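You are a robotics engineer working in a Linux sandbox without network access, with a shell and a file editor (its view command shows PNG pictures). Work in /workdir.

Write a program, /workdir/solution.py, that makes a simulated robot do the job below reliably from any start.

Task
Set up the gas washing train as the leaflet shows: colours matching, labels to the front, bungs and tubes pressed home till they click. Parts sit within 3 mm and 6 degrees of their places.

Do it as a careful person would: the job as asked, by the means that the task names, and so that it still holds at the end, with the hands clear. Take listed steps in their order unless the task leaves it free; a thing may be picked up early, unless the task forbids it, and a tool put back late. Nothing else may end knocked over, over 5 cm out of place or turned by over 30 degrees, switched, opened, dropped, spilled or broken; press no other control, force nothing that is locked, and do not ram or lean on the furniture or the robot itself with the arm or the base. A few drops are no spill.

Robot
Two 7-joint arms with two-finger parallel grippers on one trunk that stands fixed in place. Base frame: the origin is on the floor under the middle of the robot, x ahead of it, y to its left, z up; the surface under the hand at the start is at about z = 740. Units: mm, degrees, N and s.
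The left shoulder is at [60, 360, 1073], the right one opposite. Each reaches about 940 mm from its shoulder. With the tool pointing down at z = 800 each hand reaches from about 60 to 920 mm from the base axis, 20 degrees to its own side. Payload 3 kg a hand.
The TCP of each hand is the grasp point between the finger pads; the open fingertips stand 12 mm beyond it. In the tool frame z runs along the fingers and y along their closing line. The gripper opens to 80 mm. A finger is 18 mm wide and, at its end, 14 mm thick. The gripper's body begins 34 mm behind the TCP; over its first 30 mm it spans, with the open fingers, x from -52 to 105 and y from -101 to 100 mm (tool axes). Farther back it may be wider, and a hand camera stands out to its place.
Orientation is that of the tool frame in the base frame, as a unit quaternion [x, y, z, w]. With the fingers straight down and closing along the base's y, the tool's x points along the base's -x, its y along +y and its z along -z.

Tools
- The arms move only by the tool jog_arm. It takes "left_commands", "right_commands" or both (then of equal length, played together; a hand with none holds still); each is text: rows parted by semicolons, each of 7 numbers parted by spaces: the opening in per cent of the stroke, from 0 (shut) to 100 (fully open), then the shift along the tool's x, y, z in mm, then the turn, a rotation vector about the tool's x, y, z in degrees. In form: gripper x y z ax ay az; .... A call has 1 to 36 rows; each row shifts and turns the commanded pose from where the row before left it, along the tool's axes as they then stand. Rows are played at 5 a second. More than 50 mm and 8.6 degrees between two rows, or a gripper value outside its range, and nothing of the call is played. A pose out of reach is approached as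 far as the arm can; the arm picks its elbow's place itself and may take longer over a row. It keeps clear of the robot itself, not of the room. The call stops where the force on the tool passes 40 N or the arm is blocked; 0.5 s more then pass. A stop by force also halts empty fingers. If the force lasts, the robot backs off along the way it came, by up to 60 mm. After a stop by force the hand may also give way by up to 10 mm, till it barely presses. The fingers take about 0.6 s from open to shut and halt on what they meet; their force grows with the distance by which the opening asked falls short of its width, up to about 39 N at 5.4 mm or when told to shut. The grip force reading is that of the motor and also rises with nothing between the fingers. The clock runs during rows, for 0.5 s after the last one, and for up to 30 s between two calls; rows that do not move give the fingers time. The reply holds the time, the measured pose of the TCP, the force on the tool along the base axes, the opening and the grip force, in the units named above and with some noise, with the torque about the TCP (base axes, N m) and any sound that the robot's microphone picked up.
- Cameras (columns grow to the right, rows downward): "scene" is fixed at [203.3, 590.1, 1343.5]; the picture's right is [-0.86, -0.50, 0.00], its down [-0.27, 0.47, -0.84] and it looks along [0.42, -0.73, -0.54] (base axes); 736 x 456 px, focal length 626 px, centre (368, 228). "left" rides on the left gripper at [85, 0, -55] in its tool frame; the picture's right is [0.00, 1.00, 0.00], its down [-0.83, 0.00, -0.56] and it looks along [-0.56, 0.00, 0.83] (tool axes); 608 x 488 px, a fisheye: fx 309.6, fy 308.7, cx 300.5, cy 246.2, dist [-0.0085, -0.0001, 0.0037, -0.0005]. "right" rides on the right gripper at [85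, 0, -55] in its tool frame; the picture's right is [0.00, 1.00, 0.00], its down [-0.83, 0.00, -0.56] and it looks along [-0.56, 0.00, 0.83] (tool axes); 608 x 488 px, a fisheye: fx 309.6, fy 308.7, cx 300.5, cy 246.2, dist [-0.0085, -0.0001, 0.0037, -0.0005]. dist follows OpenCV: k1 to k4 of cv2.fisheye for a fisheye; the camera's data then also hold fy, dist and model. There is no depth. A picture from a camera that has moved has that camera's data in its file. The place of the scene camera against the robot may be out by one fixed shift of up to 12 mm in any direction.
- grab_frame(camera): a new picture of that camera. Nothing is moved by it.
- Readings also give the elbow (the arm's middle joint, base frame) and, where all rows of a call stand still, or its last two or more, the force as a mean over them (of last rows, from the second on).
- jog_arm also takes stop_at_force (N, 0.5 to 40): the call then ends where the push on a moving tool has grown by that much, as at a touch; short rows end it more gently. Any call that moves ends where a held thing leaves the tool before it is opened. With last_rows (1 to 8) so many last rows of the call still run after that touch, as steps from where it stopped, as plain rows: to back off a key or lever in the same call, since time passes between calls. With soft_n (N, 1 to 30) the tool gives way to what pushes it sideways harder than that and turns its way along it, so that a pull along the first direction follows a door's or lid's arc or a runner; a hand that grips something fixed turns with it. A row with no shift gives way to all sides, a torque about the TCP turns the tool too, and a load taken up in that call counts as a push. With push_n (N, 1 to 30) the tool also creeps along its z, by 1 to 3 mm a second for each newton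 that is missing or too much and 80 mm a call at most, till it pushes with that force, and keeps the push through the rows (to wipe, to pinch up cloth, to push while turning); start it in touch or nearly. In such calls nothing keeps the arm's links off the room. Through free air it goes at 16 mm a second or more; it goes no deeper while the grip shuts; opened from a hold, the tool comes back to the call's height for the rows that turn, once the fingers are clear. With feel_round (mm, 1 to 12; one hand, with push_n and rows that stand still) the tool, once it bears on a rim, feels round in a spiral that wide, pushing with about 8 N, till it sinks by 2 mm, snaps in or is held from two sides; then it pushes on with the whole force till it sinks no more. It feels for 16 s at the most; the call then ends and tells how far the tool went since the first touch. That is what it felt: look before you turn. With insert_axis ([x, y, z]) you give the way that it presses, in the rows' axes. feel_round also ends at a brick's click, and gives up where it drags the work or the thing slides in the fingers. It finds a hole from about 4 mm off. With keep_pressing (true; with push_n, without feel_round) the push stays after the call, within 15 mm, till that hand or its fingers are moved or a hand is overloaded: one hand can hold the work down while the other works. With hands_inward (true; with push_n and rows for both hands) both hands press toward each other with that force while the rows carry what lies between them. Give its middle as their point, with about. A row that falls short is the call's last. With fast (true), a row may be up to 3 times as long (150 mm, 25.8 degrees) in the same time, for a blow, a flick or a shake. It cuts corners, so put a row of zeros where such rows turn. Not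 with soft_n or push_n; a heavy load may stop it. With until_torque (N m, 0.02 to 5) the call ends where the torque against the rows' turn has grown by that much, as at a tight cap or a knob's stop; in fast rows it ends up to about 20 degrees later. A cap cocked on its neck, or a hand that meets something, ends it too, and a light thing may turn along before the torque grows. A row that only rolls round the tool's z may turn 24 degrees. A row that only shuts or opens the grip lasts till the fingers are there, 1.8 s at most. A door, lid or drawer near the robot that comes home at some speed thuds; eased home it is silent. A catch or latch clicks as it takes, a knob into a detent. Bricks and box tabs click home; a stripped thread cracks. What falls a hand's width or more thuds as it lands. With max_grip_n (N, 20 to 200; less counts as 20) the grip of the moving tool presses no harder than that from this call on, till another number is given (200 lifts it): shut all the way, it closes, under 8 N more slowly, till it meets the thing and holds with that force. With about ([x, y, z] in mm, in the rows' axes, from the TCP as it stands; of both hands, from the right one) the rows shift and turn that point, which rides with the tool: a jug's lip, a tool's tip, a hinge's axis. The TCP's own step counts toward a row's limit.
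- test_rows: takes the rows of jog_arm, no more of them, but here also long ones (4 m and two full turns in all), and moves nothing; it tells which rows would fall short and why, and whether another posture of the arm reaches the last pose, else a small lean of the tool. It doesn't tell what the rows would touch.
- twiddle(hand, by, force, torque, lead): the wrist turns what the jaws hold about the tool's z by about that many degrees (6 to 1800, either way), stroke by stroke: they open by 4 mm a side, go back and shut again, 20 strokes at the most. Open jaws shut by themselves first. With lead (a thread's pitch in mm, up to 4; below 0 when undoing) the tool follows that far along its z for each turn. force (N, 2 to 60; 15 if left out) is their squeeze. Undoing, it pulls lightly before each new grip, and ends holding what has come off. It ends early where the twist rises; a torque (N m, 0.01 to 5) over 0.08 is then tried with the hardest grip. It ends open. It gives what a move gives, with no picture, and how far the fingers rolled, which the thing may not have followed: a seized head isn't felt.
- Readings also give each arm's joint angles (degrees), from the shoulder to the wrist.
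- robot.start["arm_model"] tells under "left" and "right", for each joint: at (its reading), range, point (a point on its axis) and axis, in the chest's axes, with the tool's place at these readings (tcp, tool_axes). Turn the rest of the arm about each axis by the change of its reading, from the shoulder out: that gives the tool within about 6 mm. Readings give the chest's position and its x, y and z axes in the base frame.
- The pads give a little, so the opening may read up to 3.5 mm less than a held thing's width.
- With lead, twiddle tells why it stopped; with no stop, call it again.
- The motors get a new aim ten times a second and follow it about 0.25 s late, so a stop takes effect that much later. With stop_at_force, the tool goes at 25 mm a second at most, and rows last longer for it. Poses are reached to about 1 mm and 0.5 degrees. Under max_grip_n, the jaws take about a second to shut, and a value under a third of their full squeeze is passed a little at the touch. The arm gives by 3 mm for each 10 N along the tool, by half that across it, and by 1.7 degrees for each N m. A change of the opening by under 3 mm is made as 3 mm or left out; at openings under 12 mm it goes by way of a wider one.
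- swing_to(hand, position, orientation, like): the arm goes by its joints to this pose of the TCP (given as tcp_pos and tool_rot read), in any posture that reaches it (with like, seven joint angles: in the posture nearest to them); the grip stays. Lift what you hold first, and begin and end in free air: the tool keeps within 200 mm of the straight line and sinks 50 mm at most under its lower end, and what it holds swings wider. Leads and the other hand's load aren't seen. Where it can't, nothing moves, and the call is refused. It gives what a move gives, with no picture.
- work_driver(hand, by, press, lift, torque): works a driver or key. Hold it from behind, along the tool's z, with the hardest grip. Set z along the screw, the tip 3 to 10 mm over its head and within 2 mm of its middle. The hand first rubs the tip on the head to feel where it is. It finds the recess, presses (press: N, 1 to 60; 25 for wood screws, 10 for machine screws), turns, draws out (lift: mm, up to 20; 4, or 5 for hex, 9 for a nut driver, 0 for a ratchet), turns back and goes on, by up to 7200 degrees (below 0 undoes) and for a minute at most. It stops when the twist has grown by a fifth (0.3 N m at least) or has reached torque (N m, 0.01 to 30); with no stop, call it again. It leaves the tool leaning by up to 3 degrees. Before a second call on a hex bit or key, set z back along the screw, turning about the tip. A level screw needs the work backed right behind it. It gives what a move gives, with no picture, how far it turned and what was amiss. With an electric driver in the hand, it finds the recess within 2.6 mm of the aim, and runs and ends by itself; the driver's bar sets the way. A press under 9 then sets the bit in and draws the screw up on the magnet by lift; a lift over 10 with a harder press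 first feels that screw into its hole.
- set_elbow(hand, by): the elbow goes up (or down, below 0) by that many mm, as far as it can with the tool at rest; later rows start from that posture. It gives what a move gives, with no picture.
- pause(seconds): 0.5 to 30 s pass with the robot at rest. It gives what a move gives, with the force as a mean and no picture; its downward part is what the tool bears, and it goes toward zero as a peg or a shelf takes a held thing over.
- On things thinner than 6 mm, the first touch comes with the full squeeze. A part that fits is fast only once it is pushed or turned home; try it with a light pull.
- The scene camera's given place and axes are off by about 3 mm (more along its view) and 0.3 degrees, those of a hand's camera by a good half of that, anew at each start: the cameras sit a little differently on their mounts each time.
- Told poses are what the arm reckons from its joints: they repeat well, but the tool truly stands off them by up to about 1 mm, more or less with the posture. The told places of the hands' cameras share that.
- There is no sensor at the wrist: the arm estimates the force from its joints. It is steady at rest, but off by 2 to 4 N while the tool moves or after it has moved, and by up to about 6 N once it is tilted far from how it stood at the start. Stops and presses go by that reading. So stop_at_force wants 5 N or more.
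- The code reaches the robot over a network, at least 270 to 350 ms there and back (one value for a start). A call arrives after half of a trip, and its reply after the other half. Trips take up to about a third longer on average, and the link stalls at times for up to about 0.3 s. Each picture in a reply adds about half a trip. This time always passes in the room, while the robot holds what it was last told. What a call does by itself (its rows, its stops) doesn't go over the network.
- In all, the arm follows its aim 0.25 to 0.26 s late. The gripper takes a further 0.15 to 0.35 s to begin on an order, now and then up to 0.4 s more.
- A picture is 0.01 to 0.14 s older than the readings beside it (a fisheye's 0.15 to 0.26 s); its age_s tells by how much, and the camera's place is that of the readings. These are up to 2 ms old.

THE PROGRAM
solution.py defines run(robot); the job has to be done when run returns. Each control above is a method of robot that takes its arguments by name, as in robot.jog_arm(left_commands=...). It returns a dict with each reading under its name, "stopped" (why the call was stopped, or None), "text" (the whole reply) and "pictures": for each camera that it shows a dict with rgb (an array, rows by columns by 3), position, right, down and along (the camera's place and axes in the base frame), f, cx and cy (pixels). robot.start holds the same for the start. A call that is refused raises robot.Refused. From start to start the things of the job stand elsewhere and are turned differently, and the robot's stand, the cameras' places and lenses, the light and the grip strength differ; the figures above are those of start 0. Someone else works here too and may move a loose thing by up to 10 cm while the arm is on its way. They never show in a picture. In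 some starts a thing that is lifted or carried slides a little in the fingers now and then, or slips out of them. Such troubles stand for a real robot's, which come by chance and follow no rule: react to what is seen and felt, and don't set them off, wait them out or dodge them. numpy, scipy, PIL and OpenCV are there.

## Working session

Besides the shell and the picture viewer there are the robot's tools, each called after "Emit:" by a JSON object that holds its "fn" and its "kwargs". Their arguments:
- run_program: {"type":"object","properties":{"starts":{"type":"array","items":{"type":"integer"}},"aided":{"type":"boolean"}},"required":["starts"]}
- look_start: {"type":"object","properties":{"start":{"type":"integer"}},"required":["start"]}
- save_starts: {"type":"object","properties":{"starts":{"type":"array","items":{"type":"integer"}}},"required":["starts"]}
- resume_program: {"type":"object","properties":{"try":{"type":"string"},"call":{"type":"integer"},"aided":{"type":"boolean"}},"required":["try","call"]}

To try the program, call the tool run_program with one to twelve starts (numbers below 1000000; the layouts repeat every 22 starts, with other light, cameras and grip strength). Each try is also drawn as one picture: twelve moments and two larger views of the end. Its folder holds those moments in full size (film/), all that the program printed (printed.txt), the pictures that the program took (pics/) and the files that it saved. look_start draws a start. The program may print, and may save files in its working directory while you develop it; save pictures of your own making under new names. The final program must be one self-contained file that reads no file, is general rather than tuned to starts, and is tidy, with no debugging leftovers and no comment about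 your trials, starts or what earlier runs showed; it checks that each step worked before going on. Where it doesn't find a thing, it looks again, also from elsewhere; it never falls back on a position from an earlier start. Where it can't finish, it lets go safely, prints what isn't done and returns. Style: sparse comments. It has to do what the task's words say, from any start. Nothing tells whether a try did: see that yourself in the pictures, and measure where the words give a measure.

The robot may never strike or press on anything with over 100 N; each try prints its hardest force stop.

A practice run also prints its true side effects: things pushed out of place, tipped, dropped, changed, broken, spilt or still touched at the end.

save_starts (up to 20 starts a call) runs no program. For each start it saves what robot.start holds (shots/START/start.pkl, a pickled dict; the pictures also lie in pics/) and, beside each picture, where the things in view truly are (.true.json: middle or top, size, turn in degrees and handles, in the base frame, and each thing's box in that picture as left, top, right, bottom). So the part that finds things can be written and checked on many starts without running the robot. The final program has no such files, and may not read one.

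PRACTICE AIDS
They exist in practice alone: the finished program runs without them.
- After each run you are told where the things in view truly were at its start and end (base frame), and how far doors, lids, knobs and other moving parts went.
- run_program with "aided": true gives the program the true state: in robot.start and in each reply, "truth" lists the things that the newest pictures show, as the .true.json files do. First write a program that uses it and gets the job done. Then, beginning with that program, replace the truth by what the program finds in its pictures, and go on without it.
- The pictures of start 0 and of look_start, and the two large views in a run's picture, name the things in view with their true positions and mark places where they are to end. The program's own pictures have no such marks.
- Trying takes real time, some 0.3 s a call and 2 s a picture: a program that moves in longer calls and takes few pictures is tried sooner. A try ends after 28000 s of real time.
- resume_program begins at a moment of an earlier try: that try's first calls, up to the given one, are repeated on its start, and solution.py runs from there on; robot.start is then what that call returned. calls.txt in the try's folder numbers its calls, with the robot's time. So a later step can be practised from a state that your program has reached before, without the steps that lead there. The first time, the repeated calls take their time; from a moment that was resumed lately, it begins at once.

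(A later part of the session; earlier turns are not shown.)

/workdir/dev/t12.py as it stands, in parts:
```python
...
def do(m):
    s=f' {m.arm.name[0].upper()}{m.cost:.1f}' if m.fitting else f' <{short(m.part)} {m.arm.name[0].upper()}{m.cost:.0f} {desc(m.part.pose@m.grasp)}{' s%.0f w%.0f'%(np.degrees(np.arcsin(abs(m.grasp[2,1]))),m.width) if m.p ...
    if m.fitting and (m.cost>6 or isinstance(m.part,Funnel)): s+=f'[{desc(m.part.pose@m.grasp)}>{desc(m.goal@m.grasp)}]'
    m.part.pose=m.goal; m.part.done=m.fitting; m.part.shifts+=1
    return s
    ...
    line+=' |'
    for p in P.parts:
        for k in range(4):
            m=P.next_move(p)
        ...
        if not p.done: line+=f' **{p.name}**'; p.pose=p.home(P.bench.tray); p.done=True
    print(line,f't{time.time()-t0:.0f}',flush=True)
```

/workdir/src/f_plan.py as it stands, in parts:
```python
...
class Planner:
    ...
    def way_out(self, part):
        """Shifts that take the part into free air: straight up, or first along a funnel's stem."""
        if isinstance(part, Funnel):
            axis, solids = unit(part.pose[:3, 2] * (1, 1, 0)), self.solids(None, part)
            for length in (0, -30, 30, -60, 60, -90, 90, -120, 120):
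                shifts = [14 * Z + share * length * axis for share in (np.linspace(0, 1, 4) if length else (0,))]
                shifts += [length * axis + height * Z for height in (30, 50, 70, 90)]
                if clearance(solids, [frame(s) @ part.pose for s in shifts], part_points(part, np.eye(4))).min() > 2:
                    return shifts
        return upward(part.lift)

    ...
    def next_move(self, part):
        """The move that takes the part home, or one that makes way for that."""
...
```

```bash
cd /workdir && export OMP_NUM_THREADS=1 OPENBLAS_NUM_THREADS=1; python3 - <<'E'
p='src/f_plan.py'; s=open(p).read()
s=s.replace("shifts = [14 * Z + share","shifts = [20 * Z + share").replace("for height in (30, 50, 70, 90)]","for height in (35, 55, 75, 95)]")
open(p,'w').write(s)
p='dev/t12.py'; s=open(p).read()
old=s[s.index("    for p in P.parts:\n        for k in range(4):"):s.index("    print(line,f't")]
new='''    for p in P.parts+P.parts:
        if p.done: continue
        for k in range(4):
            m=P.next_move(p)
            if m is None: break
            line+=do(m)
            if p.done: break
        if not p.done: line+=f' **{p.name}**'
'''
s=s.replace(old,new); open(p,'w').write(s)
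E
(python3 dev/t12.py 0 1 2 3 4 5 6 7 8 9 10 > /tmp/a.txt 2>&1 &  python3 dev/t12.py 11 12 13 14 15 16 17 18 19 20 21 > /tmp/b.txt 2>&1; wait); cat /tmp/a.txt /tmp/b.txt
```

```text
 0 | L0.2 L3.2 L3.2 L1.7 R1.5 R3.7 R1.2 R0.0 **thistle funnel** L1.0 **thistle funnel** t14
 1 | <rBo R8 175/30>630,-330> R0.0 L3.2 L5.8 R5.2 R1.5 R1.9 R1.2 R0.0 **thistle funnel** L0.0 **thistle funnel** t18
 2 | <rBo R0 5/0>450,-10> L0.0 **blue bottle** L0.5 L1.7 R0.0 R1.8 **blue link tube** R5.9 L3.1[-132/51>-135/47] L1.0 **blue bottle** L5.6 t32
 3 | R0.0 L3.2 R3.2 L1.5 R1.5 L1.6 L3.8 R1.2 R4.8[-108/42>120/43] L0.0 t38
 4 | R0.0 L4.9 <yBo R4 139/0>430,150> R3.2 L1.5 R1.5 L2.1 R1.3 R0.0 **thistle funnel** L0.0 **thistle funnel** t26
 5 | <rBo R1 -168/0>750,-310> R0.0 L3.2 R3.2 L1.5 R1.5 R1.5 L5.0 R3.3 **thistle funnel** L1.0 **thistle funnel** t22
 6 | **red bottle** L3.2 L3.2 L0.0 R1.5 L1.9 L3.7 R0.5 **thistle funnel** L1.0 **red bottle** **thistle funnel** t19
 7 | R2.2 L3.2 L3.2 L1.9 R1.5 L1.9 R0.6 R0.0 R1.5[-84/42>150/43] L0.0 t21
 8 | <rBo R3 -173/18>430,70> R0.0 L3.2 L4.7 L1.6 R1.5 R1.9 R0.6 R0.0 **thistle funnel** L0.0 **thistle funnel** t20
 9 | R5.3 <bBo L4 23/0>510,-10> R3.2 <yBo L4 8/0>510,-10> R3.2 L1.8 R1.5 R1.8 L3.7 R3.7 **thistle funnel** L1.0 **thistle funnel** t28
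10 | R0.0 L3.2 L3.2 L1.6 R1.5 R1.7 R0.8 R0.0 **thistle funnel** L0.0 **thistle funnel** t18
11 | R0.1 <bBo L4 -41/0>630,310> L3.2 <yBo R4 22/0>790,-330> R3.2 L1.8 R1.8 R1.5 R0.5 R0.0 **thistle funnel** L0.0 **thistle funnel** t31
12 | R0.0 L4.4 <yBo L4 -118/0>430,-150> L3.2 L1.6 R1.5 R1.6 R1.4 R0.0 **thistle funnel** L0.0 **thistle funnel** t23
13 | L0.0 L3.4 R3.2 L1.7 R1.7 R1.5 R0.0 R0.0 **thistle funnel** L0.0 **thistle funnel** t19
14 | R0.0 <bBo L5 -17/6>430,-110> L3.2 R3.2 L1.8 R1.7 L1.8 R2.5 R0.0 R2.8[-113/42>150/43] L0.0 t30
15 | R1.7 L3.2 <yBo L4 66/0>430,-110> L3.2 L1.5 R1.5 R1.9 R0.6 R0.0 **thistle funnel** L0.0 **thistle funnel** t26
16 <rBu L2 5/0>730,350> | L0.0 <bBo L5 -11/6>430,130> R3.2 L3.5 L1.5 R1.5 R3.4 R2.8 R0.0 **thistle funnel** L0.0 **thistle funnel** t27
17 | R0.0 <bBo L4 84/0>470,-10> R3.2 R3.2 L1.5 R2.0 R1.8 R2.4 R0.0 **thistle funnel** L0.0 **thistle funnel** t23
18 | R0.0 L3.2 L3.3 L2.7 R1.7 L1.6 R2.6 R0.0 **thistle funnel** L0.0 **thistle funnel** t17
19 | R1.6 <bBo L4 -79/0>570,190> L3.2 <yBo R4 -32/0>730,-330> R3.2 L1.7 R1.7 R1.8 R0.0 R0.0 **thistle funnel** L0.0 **thistle funnel** t29
20 | R0.0 L3.2 <yBo L6 164/12>470,-10> L3.2 L1.5 R1.7 R1.5 R2.4 R0.0 **thistle funnel** L0.0 **thistle funnel** t22
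21 | R0.0 L3.2 L3.3 L1.5 R1.5 R1.7 L3.8 R0.5 **thistle funnel** L0.0 **thistle funnel** t16
```

```bash
cd /workdir && wc -l src/*.py dev/*.py
```

```text
   101 src/a_base.py
   258 src/b_camera.py
   209 src/c_arm.py
   141 src/d_find.py
   374 src/e_parts.py
   285 src/f_plan.py
   282 src/g_job.py
    47 dev/cam.py
    11 dev/e1.py
    29 dev/e2.py
    18 dev/e3.py
    28 dev/e4.py
    37 dev/e5.py
    19 dev/e6.py
    27 dev/e7.py
    74 dev/hook.py
    57 dev/lib0.py
    13 dev/mont.py
    12 dev/ov.py
    39 dev/padmean.py
    18 dev/rp.py
    11 dev/st.py
    38 dev/sv.py
    33 dev/t1.py
    30 dev/t10.py
    19 dev/t11.py
    40 dev/t12.py
    17 dev/t13.py
    28 dev/t14.py
    23 dev/t15.py
    11 dev/t16.py
    10 dev/t17.py
    14 dev/t18.py
    14 dev/t19.py
    19 dev/t2.py
    14 dev/t20.py
    16 dev/t3.py
    31 dev/t4.py
    18 dev/t5.py
    20 dev/t6.py
     7 dev/t7.py
    10 dev/t8.py
    28 dev/t9.py
    62 dev/vis0.py
     5 dev/x1.py
  2597 total
```

```bash
cd /workdir && cat src/f_plan.py
```

```text
# ---------------------------------------------------------------- planning

BACK_OFF, HOVER = 25.0, 50.0
Move = collections.namedtuple("Move", "cost part arm grasp width slack goal fitting")


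def cloud(xs, ys, zs, margin):
    """Points of the hand, each with the room that it wants round it."""
    return np.array([(*point, margin) for point in itertools.product(xs, ys, zs)], float)


@functools.cache
def hand_points(opening):
    """The hand in its tool frame, as groups of points; the first two groups are the fingers."""
    fingers = [np.vstack([cloud((-9, -3, 3, 9), opening / 2 + np.array(ys), (z,), 1.5)
                          for z, ys in ((12, (2, 8, 14)), (6, (0, 14)), (0, (0, 14)), (-6, (0, 15)), (-13, (8, 19)),
                                        (-20, (12, 24)), (-27, (12, 27)), (-33, (6, 27)))]) * (1, side, 1, 1)
               for side in (1, -1)]
    body = [np.vstack([cloud((-24, -12, 0, 12, 24), ys, (-34,), 6), cloud((-31, 31), ys, (-45, -62, -82, -105), 6)])
            for ys in np.linspace(-96, 96, 18).reshape(3, 6)]
    ends = [cloud((-22, -8, 8, 22), (y,), (-37, -50, -70, -90, -105), 6) for y in (-101, 101)]
    camera = [cloud((74, 85, 97, 108), (-13, 0, 13), (-48, -66, -84), 6), cloud((45, 60), (-8, 8), (-75, -95), 6),
              cloud((-52, -42), (-16, 0, 16), (-44, -62, -80), 6)]
    wrist = [np.array([(*(48 * heading(a) - z * Z), 10) for a in range(0, 360, 30) for z in (120, 150, 185, 220)]),
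             cloud((-30, 0, 30), (70, 90), (-112, -150), 8)]
    return fingers + body + ends + camera + wrist


def part_points(part, pose):
    groups = []
    for frame_, half, corner in part.solids_at(pose):
        rim = [(0, 0, 0)] if half[0] < 10 else [np.clip(40 * heading(a), -half, half) if corner < half[0]
                                                else half[0] * heading(a) for a in range(0, 360, 45)]
        points = [np.add(p, z * Z) for p in rim for z in np.linspace(-half[2], half[2], 2 + int(half[2] / 5))]
        groups.append(np.c_[apply(frame_, points), np.full(len(points), 1.5 + half[0] * (half[0] < 10))])
    return groups


def clearance(solids, poses, groups, most=30.0):
    """For each tool pose, how much room the points have to spare from the solids; below 0 if they hit the bench."""
    poses = np.asarray(poses)
    spare = np.full(len(poses), most)
    for group in groups:
        points = group[:, :3] @ poses[:, :3, :3].transpose(0, 2, 1) + poses[:, None, :3, 3]
        over_bench = (points[..., 2] - TABLE - group[:, 3]).min(1)
        spare = np.where(over_bench < 0, np.minimum(spare, over_bench), spare)
        middles = points.mean(1)
        radius = np.linalg.norm(points[0] - middles[0], axis=1).max() + group[0, 3]
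        for shape in solids:
            near = np.flatnonzero((distance(shape, middles) - radius < spare) & (spare > -8))
            if len(near):
                spare[near] = np.minimum(spare[near], (distance(shape, points[near]) - group[:, 3]).min(1))
    return spare


def backed(poses, length=BACK_OFF):
    return np.asarray(poses) @ frame((0, 0, -length))


def above(poses):
    """Where the open hand waits before it takes hold, and where it goes after letting go."""
    return raised(backed(poses), HOVER)


def upward(height):
    return [share * height * Z for share in (1 / 3, 2 / 3, 1)]


def parked(arm):
    return frame((440, arm.side * 350, 1100), tool_rotation(0))


class Planner:
    def __init__(self, arms, bench, parts):
        self.arms, self.bench, self.parts = arms, bench, parts
        self.fixed = bench.solids()

    @contextlib.contextmanager
    def supposing(self, poses):
        """Plans as if some parts had these other poses."""
        before = {part: part.pose for part in poses}
        for part, pose in poses.items():
            part.pose = pose
        yield
        for part, pose in before.items():
            part.pose = pose

    def solids(self, arm, *without):
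        """All that the arm has to keep clear of."""
        shapes = list(self.fixed)
        for part in self.parts:
            if part.pose is not None and part not in without:
                shapes += part.solids_at(part.pose)
        for other in self.arms:
            if arm not in (other, None):
                shapes.append(solid(parked(other)[:3, 3] + 200 * Z, (110, 110, 215)))
        return shapes

    @staticmethod
    def link_room(arm, q, solids):
        """The room to spare round the elbow, the forearm and the wrist."""
        _, joints, axes = arm.kinematics.forward(q)
        spheres = [(joints[:, 3], 60 * axes[:, 3], 88), (joints[:, 3:5].mean(1), 65 * axes[:, 5], 72), (joints[:, 4], 70 * axes[:, 5], 60)]
        points = np.stack([middle + side * across for middle, across, _ in spheres for side in (-1, 0, 1)], 1)
        room = np.min([distance(shape, points) for shape in solids] + [points[..., 2] - TABLE], 0)
        return (room - np.repeat([radius for *_, radius in spheres], 3)).min(1)

    def arm_cost(self, arm, poses, solids):
        """How awkward the poses are for the arm; inf where it can't reach them or its links would hit something."""
        if not len(poses):
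            return np.zeros(0)
        q, cost = arm.kinematics.solve(poses)
        spare = self.link_room(arm, q, solids)
        return np.where(spare > 0, cost + ramp(spare, 30, 0), np.inf)

    def station_cost(self, arm, part, tools, widths, shifts):
        """The cost of taking or leaving the part at these tool poses and openings; inf where it can't be done.

        The shifts lead the part from there into free air."""
        solids, tools = self.solids(arm, part), tools.reshape(-1, 4, 4)
        spare, widths = np.full(len(tools), 30.0), np.resize(widths, len(tools))
        stages = [tools, backed(tools, BACK_OFF / 2), backed(tools), raised(backed(tools), HOVER / 2), above(tools)]
        stages += [frame(shift) @ tools for shift in shifts]
        for width, poses in itertools.product(set(widths), stages):
            rows = np.flatnonzero((widths == width) & (spare > 0))
            if len(rows):
                spare[rows] = np.minimum(spare[rows], clearance(solids, poses[rows], hand_points(width), 10))
        cost = np.where(spare > 0, 4 * ramp(spare, 10, 0) ** 2, np.inf)
        for poses, weight in ((tools, 2.0), (stages[4], 0.5), (stages[-1], 0.5)):
            rows = np.flatnonzero(np.isfinite(cost))
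            cost[rows] += weight * self.arm_cost(arm, poses[rows], solids)
        return cost

    def way_out(self, part):
        """Shifts that take the part into free air: straight up, or first along a funnel's stem."""
        if isinstance(part, Funnel):
            axis, solids = unit(part.pose[:3, 2] * (1, 1, 0)), self.solids(None, part)
            for length in (0, -30, 30, -60, 60, -90, 90, -120, 120):
                shifts = [20 * Z + share * length * axis for share in (np.linspace(0, 1, 4) if length else (0,))]
                shifts += [length * axis + height * Z for height in (35, 55, 75, 95)]
                if clearance(solids, [frame(s) @ part.pose for s in shifts], part_points(part, np.eye(4))).min() > 2:
                    return shifts
        return upward(part.lift)

    def best_move(self, part, goals, fitting, goal_costs=0.0):
        """The best move that takes the part to one of the goals, or None."""
        grasps, widths, costs = part.grasp_table(fitting)
        way_out, way_in, found = self.way_out(part), upward(part.catches[0] + 18 if fitting else 25), []
        for arm in self.arms:
            narrow = self.station_cost(arm, part, part.pose @ grasps, widths + 8, way_out) + costs + 1
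            rows = np.argsort(narrow)[:min(np.isfinite(narrow).sum(), 100)]
            wide = self.station_cost(arm, part, part.pose @ grasps[rows], widths[rows] + 16, way_out) + costs[rows]
            slacks = np.where(wide <= narrow[rows], 16, 8)
            bounds = np.minimum(wide, narrow[rows])[:, None] + np.resize(goal_costs, len(goals))
            pairs, moves = np.argsort(bounds, axis=None), []
            for first in range(0, min(len(pairs), 2400), 400):
                n, g = np.unravel_index(pairs[first:first + 400], bounds.shape)
                k = rows[n]
                total = bounds[n, g] + self.station_cost(arm, part, goals[g] @ grasps[k], widths[k] + 8, way_in)
                moves += [Move(total[i], part, arm, grasps[k[i]], widths[k[i]], slacks[n[i]], goals[g[i]], fitting)
                          for i in np.flatnonzero(np.isfinite(total))]
                if len(moves) > 40:
                    break
            found += moves
        found.sort(key=lambda move: move.cost)
        tries = found[:6] + found[6::max(len(found) // 10, 1)]
        return next((move for move in tries if self.has_way(move, way_out[-1], way_in[-1])), None)

    def has_way(self, move, lifted, hovering):
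        """Whether the arm can get to the part, and with it to the goal."""
        arm, part, tool = move.arm, move.part, move.part.pose @ move.grasp
        hand = hand_points(move.width + move.slack)
        if self.route(arm, parked(arm), above(tool), hand) is None:
            return False
        with self.supposing({part: None}):
            load = part_points(part, inverse(move.grasp))
            return self.route(arm, frame(lifted) @ tool, frame(hovering) @ move.goal @ move.grasp, hand + load) is not None

    def still_free(self, move):
        """Whether the move's grasp can be taken where its part is now known to be."""
        part, opening = move.part, move.width + move.slack - 2
        return np.isfinite(self.station_cost(move.arm, part, part.pose @ move.grasp, opening, self.way_out(part))[0])

    def homes(self, part):
        home = part.home(self.bench.tray)
        return np.array([home @ upright(0, 0, 0, yaw) for yaw in (range(0, 360, 15) if part.round else (0,))])

    def fitting(self, part):
        return self.best_move(part, self.homes(part), True)

    def at_its_turn(self, part):
        return self.supposing({p: p.home(self.bench.tray) for p in self.parts[:self.parts.index(part)] if not p.done})

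    def free_places(self, part):
        """Poses on the open bench from which the part can be fitted, and what that will cost."""
        solids = self.solids(None, part) + [s for p in self.parts for s in p.solids_at(self.bench.tray @ p.place)]
        spots = floor_grid(np.arange(430, 800, 20.0), np.arange(-330, 380, 20.0), TABLE + 10).reshape(-1, 3)
        room = np.minimum(np.min([distance(shape, spots) for shape in solids], 0), 125)
        room -= 0.1 * np.linalg.norm((spots[:, :2] - (560, 0)) * (1, 0.5), axis=1)
        chosen = []
        for _ in range(12):
            chosen.append(spots[room.argmax()])
            room[np.linalg.norm(spots - chosen[-1], axis=1) < 70] = -99
        poses = np.array([part.resting(x, y, yaw) for x, y, _ in chosen for yaw in range(0, 360, 30)])
        poses = poses[clearance(solids, raised(poses, 8), part_points(part, np.eye(4))) > 18]
        grasp, width, _ = min(part.grasps(True), key=lambda g: g[2])
        costs = np.full(len(poses), np.inf)
        for arm in self.arms:
            with self.at_its_turn(part):
                fitting = self.station_cost(arm, part, self.homes(part) @ grasp, width + 8, upward(part.catches[0] + 18))
                costs = np.minimum(costs, fitting.min() + self.station_cost(arm, part, poses @ grasp, width + 30, upward(30)))
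        return poses[np.isfinite(costs)], costs[np.isfinite(costs)]

    def aside(self, part, may_clear=True):
        """A move that puts the part, or else what hems it in, down in the open; None if there is none."""
        places, costs = self.free_places(part) if part.resting(0, 0, 0) is not None else ([], [])
        if not len(places):
            return None
        move = self.best_move(part, places, False, costs)
        if move or not may_clear:
            return move
        for other in self.neighbours(part, part.pose, 130):
            with self.supposing({other: None}):
                helps = self.best_move(part, places, False, costs)
            move = self.aside(other, False) if helps else None
            if move:
                return move
        return None

    def neighbours(self, part, pose, reach):
        """The loose parts within reach of the part at this pose, nearest first."""
        points = np.vstack(part_points(part, pose))[:, :3]
        gaps = {p: min(distance(shape, points).min() for shape in p.solids_at(p.pose))
                for p in self.parts if p is not part and not p.done and p.pose is not None}
        return sorted((p for p in gaps if gaps[p] < reach), key=gaps.get)

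    def next_move(self, part):
        """The move that takes the part home, or one that makes way for that."""
        home = part.home(self.bench.tray)
        for other in self.neighbours(part, home, 10):
            return self.aside(other)
        move = self.fitting(part)
        if move and (move.cost < 7 or part.shifts):
            return move
        with self.supposing({p: None for p in self.neighbours(part, home, 60)}):
            hindered = move is None and self.fitting(part)
        if hindered:
            return self.aside(self.neighbours(part, home, 60)[0])
        return self.aside(part) or move

    def early_move(self, part):
        """A move into the open for a part that the ones before it would hem in; else None."""
        with self.at_its_turn(part):
            move = self.fitting(part)
            if move and move.cost < 7:
                return None
            later = self.aside(part, False) or move
        now = self.aside(part)
        return now if now and (later is None or now.cost < later.cost - 1.5) else None

    def route(self, arm, start, target, groups):
        """A clear path that the arm can follow to the target, as low as may be; None if there is none."""
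        solids, low = self.solids(arm), min(start[2, 3], target[2, 3])
        joints = arm.kinematics.solve([start])[0][0]
        most = min(14, clearance(solids, [start, target], groups).min() - 1)
        inland = (min(start[0, 3], target[0, 3], 620), (start[1, 3] + target[1, 3]) / 2)
        ways = itertools.product((0, 20, 45, 75, 110, 150, 200, 260), (0, 1))
        best, best_spare = None, min(0, most - 1)
        for extra, detour in sorted(ways, key=lambda way: way[0] + 120 * way[1]):
            first, last = (raised(pose, max(low + extra - pose[2, 3], 0)) for pose in (start, target))
            ends = [frame((*inland, low + extra), pose[:3, :3]) if detour else pose for pose in (first, last)]
            for laps in (0, -1, 1):
                legs = [(start, first, 0), (first, ends[0], 0), (*ends, laps), (ends[1], last, 0), (last, target, 0)]
                legs = [leg for leg in legs if leg[2] or sum(gap(*leg[:2])) > 0.01] or legs[-1:]
                path = [pose for a, b, n in legs for pose in between(a, b, 30, n)]
                spare = clearance(solids, [pose for a, b, n in legs for pose in between(a, b, 12, n)], groups, 14).min()
                if spare > best_spare + 0.5 or spare >= most:
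                    q = arm.kinematics.follow(joints, path)
                    if q is not None and self.link_room(arm, q[1:], solids).min() > -10:
                        best, best_spare = path, spare
                        if spare >= most:
                            return path
        return best
```

```bash
cd /workdir && cat src/e_parts.py
```

```text
# ---------------------------------------------------------------- parts

def search_grid(near, step, z):
    if near is None:
        return floor_grid(np.arange(330, 1000, step), np.arange(-520, 480, step), z)
    span = np.arange(-140, 140, step)
    return floor_grid(near[0] + span, near[1] + span, z)


def pointing(axis):
    """A rotation whose z is the axis and whose y is level."""
    side = unit(np.cross(Z, axis) + 1e-6 * Y)
    return np.array([np.cross(side, axis), side, axis]).T


def hold(point, yaw, pitch=0.0, roll=0.0):
    """A tool pose from above, leaning by pitch about its closing line and by roll across it."""
    return frame(point, tool_rotation(yaw) @ turn(X, roll) @ turn(Y, pitch))


def all_round(most):
    """Tool rotations from above, with any yaw and leaning any way by up to most degrees, and how far they lean."""
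    for angle in range(0, most + 1, 6):
        for way, yaw in itertools.product(np.linspace(0, 360, min(angle + 1, 24), endpoint=False), range(0, 360, 8)):
            yield tool_rotation(yaw, angle * heading(way)), angle


class Part:
    """A part's shape, how to find it and how to hold it. Its z points up when it is in place."""
    rods, round, clicks, lift, tip = (), False, 1, 30, (0, 0, 0)
    play = (3, 0.2, 3, 1, 4, 1)

    def __init__(self, name, colour, place, seats=()):
        self.name, self.colour, self.place, self.seats = name, colour, place, seats
        self.pose, self.done, self.shifts = None, False, 0

    @functools.cache
    def grasp_table(self, fitting):
        """The tool's poses in the part's frame, the widths between the pads, and the costs."""
        return [np.array(column) for column in zip(*self.grasps(fitting))]

    def solids_at(self, pose):
        return [(pose @ own, half, corner) for own, half, corner in self.solids]

    def outlines(self, pose, view):
        eye = apply(inverse(pose), view.eye)
        lines = [rod_outline(np.array(a, float), np.array(b, float), radius, radius, eye) for a, b, radius in self.rods]
        return [(self.colour + " tint", 0.015, placed(np.concatenate(lines, 1), pose))]

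    def held_outlines(self, pose, view):
        return self.outlines(pose, view)

    def fit(self, views, pose):
        return fit_level(views, self.outlines, pose, reaches=(12, 6, 3, 2))

    def refit(self, views, bench):
        return self.fit(views, self.pose)

    def shown(self, view, pose):
        """The share of the part's outline in view that lies on or near an edge."""
        hits, count = 0, 0
        for name, floor, outline in self.outlines(pose, view):
            at, normal, good, seen = find_edges(view, name, outline, 4, floor)
            hits += (good & (np.linalg.norm(at - view.project(outline[0]), axis=1) < 2.5)).sum()
            count += seen.sum()
        return hits / count if count > 8 else 1.0

    def fit_held(self, views, grasp, more=lambda pose, view: []):
        """The grasp as it truly is, from views given in the tool's frame."""
        def pose(x):
            return nudged(np.eye(4), x) @ inverse(grasp)

        x, share = fit_outline(views, lambda x, view: self.held_outlines(pose(x), view) + more(pose(x), view),
                               np.zeros(6), np.array(self.play) / 3, (16, 8, 4, 2))
        return inverse(pose(x)), share

    def find(self, views, bench, near=None):
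        """The part's pose, or None if the views don't show it."""
        guess = self.guess(views, bench, near)
        if guess is None:
            return None
        pose, share = self.fit(nearest_views(views, guess[:3, 3], 4), guess)
        return pose if share > 0.3 else guess

    def home(self, tray, views=()):
        """Where the part goes, from what it goes into, which the views (if any) show."""
        pose = tray @ self.place
        if all(seat.done for seat, _ in self.seats):
            points = [seat.opening(views, x) for seat, x in self.seats]
            pose[:2, 3] = np.mean(points, 0)[:2]
            if len(points) == 2:
                pose[:3, :3] = turn(Z, bearing(points[1] - points[0]))
        return pose

    def resting(self, x, y, yaw):
        """The part's pose when it is put down on the bench; None if it can't be."""
        return None


class Bottle(Part):
    """Origin under its foot; the label faces -y."""
    solids = [solid((0, 0, 30), (25, 25, 30), 6), solid((0, 0, 63), (25, 25, 5), 25), solid((0, 0, 74), (22, 22, 10), 22)]
    catches, clicks = (17,), 0

    def grasps(self, fitting):
        for pitch in (0, -15, 15, -30, 30):
            yield hold(57 * Z + pitch / 3.5 * Y, 90, pitch), 50, abs(pitch) / 12
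        for yaw, pitch in itertools.product(range(0, 360, 10), range(-36, 37, 6)) if not fitting else ():
            yield hold(80 * Z, yaw, pitch), 43, 1 + abs(pitch) / 12

    def resting(self, x, y, yaw):
        return upright(x, y, TABLE, yaw)

    def home(self, tray, views=()):
        def outlines(pose, view):
            return [("light", 0.02, placed(rectangle((0, 0, 17), 25.75, 25.75, 1, (14, 14)), pose))]

        pose = tray @ self.place
        seen, share = fit_level(views, outlines, pose, (2, 2, 0.05), (4, 2)) if views else (pose, 0)
        return seen if share > 0.3 else pose

    def opening(self, views, x):
        if views:
            pose, share = self.fit(views, self.pose)
            if share > 0.3 and gap(pose, self.pose)[0] < 3:
                self.pose = pose
        return self.pose[:3, 3]

    def guess(self, views, bench, near):
        def ring(points):
            r = np.linalg.norm(points, axis=-1)
            return np.abs(r - 19) < 2.2, (r < 12) | (np.abs(r - 25.5) < 2.5)

        grid = search_grid(near, 2.0, TABLE + 81)
        rims = [(x, y) for score, x, y, _ in match(mosaic(views, "dark", grid), grid, ring, 30, count=4, apart=45)
                if score > 0.27]
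        if not rims:
            return None
        yaws = np.arange(0, 360, 4.0)
        labels = np.array([[self.label_scores(views, rim, yaws, colour) for rim in rims] for colour in COLOURS])
        colours, chosen = linear_sum_assignment(labels.max(2), maximize=True)
        for colour, k in zip(colours, chosen):
            if COLOURS[colour] == self.colour:
                return upright(*rims[k], TABLE, yaws[labels[colour, k].argmax()])
        return None

    @staticmethod
    def label_scores(views, rim, yaws, colour):
        """How well a label of this colour shows on the bottle, for each way it may be turned."""
        spots = [(x, -25.2, z) for x in (-12, -4, 4, 12, -21, 21) for z in (33, 43, 53)]
        points = np.array([apply(upright(*rim, TABLE, yaw), spots) for yaw in yaws])
        normals, middle = np.array([heading(yaw - 90) for yaw in yaws]), np.array([*rim, TABLE + 43])
        total, weight = np.zeros((2, len(yaws)))
        for view in nearest_views(views, middle, 8):
            value, seen = view.warp(colour, points)
            facing = normals @ unit(view.eye - middle)
            share = seen.mean(1) * np.maximum(facing - 0.1, -0.15 * facing)
            total += share * (value[:, :12].mean(1) - 0.7 * value[:, 12:].mean(1))
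            weight += share
        return total / (weight + 0.1)

    def outlines(self, pose, view):
        label = placed(rectangle((0, 0, 0), 16, 14, -1, (9, 10)), pose @ frame((0, -25.2, 43), turn(X, 90)))
        facing = -unit(view.eye - apply(pose, (0, -25, 43))) @ pose[:3, 1]
        return [("light", 0.03, placed(circle((0, 0, 80.3), 21.4, 1, 30), pose)),
                (self.colour + "ness", 0.015 if facing > 0.15 else np.inf, label)]

    def held_outlines(self, pose, view):
        return self.outlines(pose, view)[1:]

    def fit(self, views, pose):
        return fit_level(views, self.outlines, pose, (10, 10, 10), (8, 4, 2))


class Bung(Part):
    """Origin in the middle of its top; the off-centre hole lies along x."""
    solids = [solid((0, 0, -13), (19.6, 19.6, 13), 19.6)]
    catches, play = (12,), (1.5, 0.3, 3, 1, 4, 6)

    def grasps(self, fitting):
        for yaw, pitch in itertools.product(range(0, 360, 15), (0, -15, 15, -30, 30)[:3 if fitting else 5]):
            yield hold((2 + abs(pitch) / 10) * Z, yaw, pitch), 39, abs(pitch) / 5 + abs(wrap(yaw - 90)) / 150

    def resting(self, x, y, yaw):
        return upright(x, y, TABLE + 26, yaw)

    def opening(self, views, x):
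        if views:
            pose, share = fit_level(views, lambda p, view: self.outlines(p, view, (x,)), self.pose, (2, 2, 2), (5, 3, 2))
            if share > 0.3 and gap(pose, self.pose)[0] < 3:
                self.pose = pose
        return apply(self.pose, x * X)

    @staticmethod
    def bare(points, margin):
        """Which points of the top's plane lie this far inside the rim and off the holes."""
        middle, aside = (np.linalg.norm(points[..., :2] - (x, 0), axis=-1) for x in (0, 11))
        return np.minimum(19.6 - middle, np.minimum(middle, aside) - 4) > margin

    def guess(self, views, bench, near):
        grid = search_grid(near, 3.0, TABLE + 26)
        score, x, y, _ = match(mosaic(views, self.colour, grid), grid, patch(19, 19, 19, 12), 33)[0]
        return upright(x, y, TABLE + 26, 0) if score > 0.35 else None

    def outlines(self, pose, view, holes=(0, 11)):
        eye = apply(inverse(pose), view.eye)
        lines = [circle((0, 0, 0), 19.6, -1, 32)] + [bore(x * X, eye) for x in holes]
        return [(self.colour + "ness", 0.03, placed(np.concatenate(lines, 1), pose))]

    def held_outlines(self, pose, view):
        """The rubber is squashed along the fingers' closing line."""
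        squash = max(37.3 - view.opening, 0) / 39
        eye, squashed = apply(inverse(pose), view.eye), frame(pose[:3, 3], np.diag(1 - squash * np.array([0.25, 1, 0])) @ pose[:3, :3])
        holes = np.concatenate([bore(x * X, eye) for x in (0, 11)], 1)
        return [(self.colour + " fill", 0.03, placed(rod_outline(-26 * Z, 0 * Z, 16.7, 19.6, eye, 10), squashed)),
                ("light", 0.03, placed(holes, squashed))]

    def fit(self, views, pose):
        pose, _ = fit_level(views, lambda p, view: self.outlines(p, view, ()), pose, reaches=(10, 5))
        yaws = np.arange(0, 360, 3.0)
        spots = np.array([11 * heading(a) for a in yaws])[:, None] + circle((0, 0, 0), 2, 1, 6)[0]
        strength = mosaic(views, self.colour + "ness", apply(pose, spots)).mean(1)
        return fit_level(views, self.outlines, pose @ upright(0, 0, 0, yaws[strength.argmin()]), reaches=(3, 2))


class Tube(Part):
    """A glass part, whose tip goes into the last of its seats first."""

    def tip_outlines(self, pose, view, top):
        """The glass tip where the view shows it in front of the bung, whose pose is top."""
        eye, tip = apply(inverse(pose), view.eye), np.array(self.tip, float)
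        outline = placed(rod_outline(tip, tip + 28 * Z, 3, 3, eye, 10)[:, :30], pose) * np.array([1, 1, -1])[:, None, None]
        points, eye = apply(inverse(top), outline[0]), apply(inverse(top), view.eye)
        behind = eye + (points - eye) * eye[2] / (eye[2] - points[:, 2:])
        return [(self.seats[-1][0].colour + "ness", np.where(Bung.bare(behind, 1.5), 0.03, np.inf), outline)]


class Link(Tube):
    """Origin in the middle of its sleeve; the long leg hangs at +x."""
    rods = (((-24, 0, 0), (24, 0, 0), 5.9), ((39.5, 0, -30), (39.5, 0, -24), 5), ((-39.5, 0, -30), (-39.5, 0, -24), 5))
    solids = [solid((0, 0, 0), (6, 6, 42.5), 6, turn(Y, 90)), solid((39.5, 0, -54), (4, 4, 54), 4),
              solid((-39.5, 0, -30), (4, 4, 30), 4)]
    catches, lift, tip, play = (78, 30), 93, (39.5, 0, -108), (1.5, 0.15, 1.5, 4, 4, 0.7)

    def grasps(self, fitting):
        """With the camera on the short leg's side, the hand has to lean aside for it to see the long one."""
        for yaw, pitch, roll in itertools.product((180, 0), (0, -15, 15, -30, 30), range(-40, 41, 10)):
            pose = hold((0, 0, 0), yaw, pitch, roll)
            if yaw or abs(roll) >= 20:
                yield shifted(pose, -2 * pose[:3, 2]), 12, abs(pitch) / 12 + abs(roll) / 20 + 0.7 * (yaw == 0)

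    def guess(self, views, bench, near):
        grid = search_grid(near, 2.0, TABLE + 116)
        score, x, y, yaw = match(mosaic(views, self.colour, grid), grid, patch(24, 6), 38, np.arange(-130, -50, 4.0))[0]
        return upright(x, y, TABLE + 116, yaw) if score > 0.3 else None


class DryingTube(Tube):
    """Origin under its collar."""
    rods, round = (((0, 0, 0), (0, 0, 6), 5.2),), True
    solids = [solid((0, 0, 4.5), (4, 4, 34.5), 4), solid((0, 0, 56.5), (9, 9, 17.5), 9)]
    catches, lift, tip = (30,), 45, (0, 0, -30)

    def grasps(self, fitting):
        for yaw, pitch in itertools.product(range(0, 360, 30), (0, -15, 15, -30, 30, -45, 45)):
            yield hold(59 * Z, yaw, pitch), 17.5, abs(pitch) / 15

    def guess(self, views, bench, near):
        feet = apply(bench.rack, np.arange(-160, 160, 1.0)[:, None] * X + 86 * Z)

        def around(name, height, radius):
            return mosaic(views, name, feet[:, None] + circle((0, 0, height), radius, 1, 8)[0]).mean(1)

        score = (around("white", 5, 3.5) - around("white", 0, 10)) * around("white", 72, 4)
        return frame(feet[score.argmax()], bench.rack[:3, :3]) if score.max() > 0.1 else None

    def fit(self, views, pose):
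        return fit_level(views, self.outlines, pose, (10, 10, 0.01), (5, 3, 2))


class Funnel(Tube):
    """Origin under its collar; the bulb lies along z."""
    rods, round = (((0, 0, 0), (0, 0, 6), 5.2),), True
    solids = [solid((0, 0, -16), (3, 3, 62), 3), solid((0, 0, 3), (5.2, 5.2, 3), 5.2),
              solid((0, 0, 50), (10, 10, 4), 10), solid((0, 0, 65), (15.5, 15.5, 12), 15.5)]
    catches, tip = (78,), (0, 0, -78)

    def grasps(self, fitting):
        """To be fitted, it is held by the bulb so that the hand's camera sees the tip; else any way that holds."""
        lying = np.array([-Z, Y, X]) @ turn(Y, 5)

        def grasp(rotation, along, height, width, cost):
            """The fingers reach as far round the part as the bench lets them."""
            sunk = np.abs(rotation[2]) @ (9, width / 2 + 18, 12) - (height - 2)
            back = max(sunk / -rotation[2, 2], 2)
            if back < (9.5 if width > 20 else 13):
                yield frame(along * Z - back * lying @ rotation[:, 2], lying @ rotation), width, cost + back / 10

        for roll, pitch in itertools.product((0, -5, 5), (42, 38)):
            cost = abs(roll) / 10 + (42 - pitch) / 4 + 2 * (not fitting)
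            yield from grasp(turn(X, roll) @ DOWN @ turn(Y, pitch), 62, 15.5, 31, cost)
        for rotation, angle in all_round(42) if not fitting else ():
            skew = np.degrees(np.arcsin(abs(rotation[0, 1])))
            if skew < 62:
                yield from grasp(rotation, 62, 15.5, 31 + 4 * min(skew // 16, 2), (skew / 35) ** 2 + angle / 20)
            for along, width in ((3, 10), (-25, 6), (-45, 6), (-60, 6)) if skew < 14 else ():
                yield from grasp(rotation, along, 9.8 + along * 0.087, width, 2 - along / 25 + angle / 10 + skew / 7)

    def resting(self, x, y, yaw):
        return frame((x, y, TABLE + 9.5), pointing(np.cos(0.087) * heading(yaw) + np.sin(0.087) * Z))

    def guess(self, views, bench, near):
        spots = []
        for z in TABLE + np.arange(9, 36, 8.0):
            grid = search_grid(near, 2.5, z)
            peaks = match(mosaic(views, "red", grid), grid, patch(5, 5, 5, 9), 15, count=5)
            spots += [(score, x, y, z) for score, x, y, _ in peaks if score > 0.1]
        collars = []
        for _, *spot in sorted(spots, reverse=True):
            if len(collars) < 4 and all(np.linalg.norm(spot - c) > 25 for c in collars):
                collars.append(np.array(spot))
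        score, pose = max((self.along_stem(nearest_views(views, c, 6), c) for c in collars),
                          key=lambda found: found[0], default=(0, None))
        return pose if score > 0.22 else None

    @staticmethod
    def along_stem(views, collar):
        """Looks for the pale stem through a red spot and for the bulb at its end. Returns a score and the pose."""
        span = np.arange(-7, 7.1, 1.0)
        cloud = collar + np.stack(np.meshgrid(span, span, span), -1).reshape(-1, 3)
        redness = mosaic(views, "red", cloud)
        collar = np.average(cloud, 0, np.maximum(redness - 0.7 * redness.max(), 0) + 1e-9)
        axes = np.array([np.cos(p) * heading(a) + np.sin(p) * Z
                         for a in np.arange(0, 360, 2.0) for p in np.radians(np.arange(-19, 24, 3.0))])
        sides = unit(np.cross(Z, axes))

        def glint(along, across):
            return mosaic(views, "glint", collar + np.asarray(along)[:, None, None] * axes + across * sides).mean(0)

        stem, bulb = np.r_[np.arange(-78, -8, 6.0), np.arange(9, 42, 6.0)], np.arange(52, 72, 6.0)
        score = glint(stem, 0) - (glint(stem, -8) + glint(stem, 8)) / 2
        score += sum(glint(bulb, k) - glint(-bulb, k) for k in (-11, -7, 7, 11)) / 8
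        sunk = TABLE - collar[2] + np.maximum(15.5 - 62 * axes[:, 2], 3 + 81 * axes[:, 2])
        score -= 0.04 * np.maximum(sunk - 2, 0)
        best = score.argmax()
        return score[best] * redness.max(), frame(collar - 3 * axes[best], pointing(axes[best]))

    def outlines(self, pose, view):
        eye = apply(inverse(pose), view.eye)
        stem = [rod_outline(a * Z, b * Z, 2.3, 2.3, eye, n)[:, :2 * n] for a, b, n in ((-84, 2, 14), (6, 46, 6))]
        return super().outlines(pose, view) + [("pallor", 0.006, placed(np.concatenate(stem, 1), pose))]

    def refit(self, views, bench):
        guess = self.guess(views, bench, self.pose[:3, 3]) if len(views) == 2 else None
        return self.fit(views, self.pose if guess is None else guess)

    def fit(self, views, pose):
        x, share = fit_outline(views, lambda x, view: self.outlines(nudged(pose, np.r_[x, 0]), view),
                               np.zeros(5), np.array([2, 3, 3, 2, 1]), (5, 3, 2))
        pose = nudged(pose, np.r_[x, 0])
        return frame(pose[:3, 3], pointing(pose[:3, 2])), share


def parts_list():
    """The parts in the leaflet's order, each with its place in the tray's frame and the openings it goes into."""
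    bottles = [Bottle(c + " bottle", c, frame((x, 0, 6))) for c, x in zip(COLOURS, (-90, 0, 90))]
    red, blue, yellow = [Bung(b.colour + " bung", b.colour, raised(b.place, 98), [(b, 0)]) for b in bottles]
    return bottles + [red, blue, yellow,
                      Link("blue link tube", "blue", frame((-39.5, 0, 134)), [(red, 11), (blue, 0)]),
                      Link("yellow link tube", "yellow", frame((50.5, 0, 134)), [(blue, 11), (yellow, 0)]),
                      Funnel("thistle funnel", "red", frame((-90, 0, 104)), [(red, 0)]),
                      DryingTube("drying tube", "white", frame((101, 0, 104)), [(yellow, 11)])]
```

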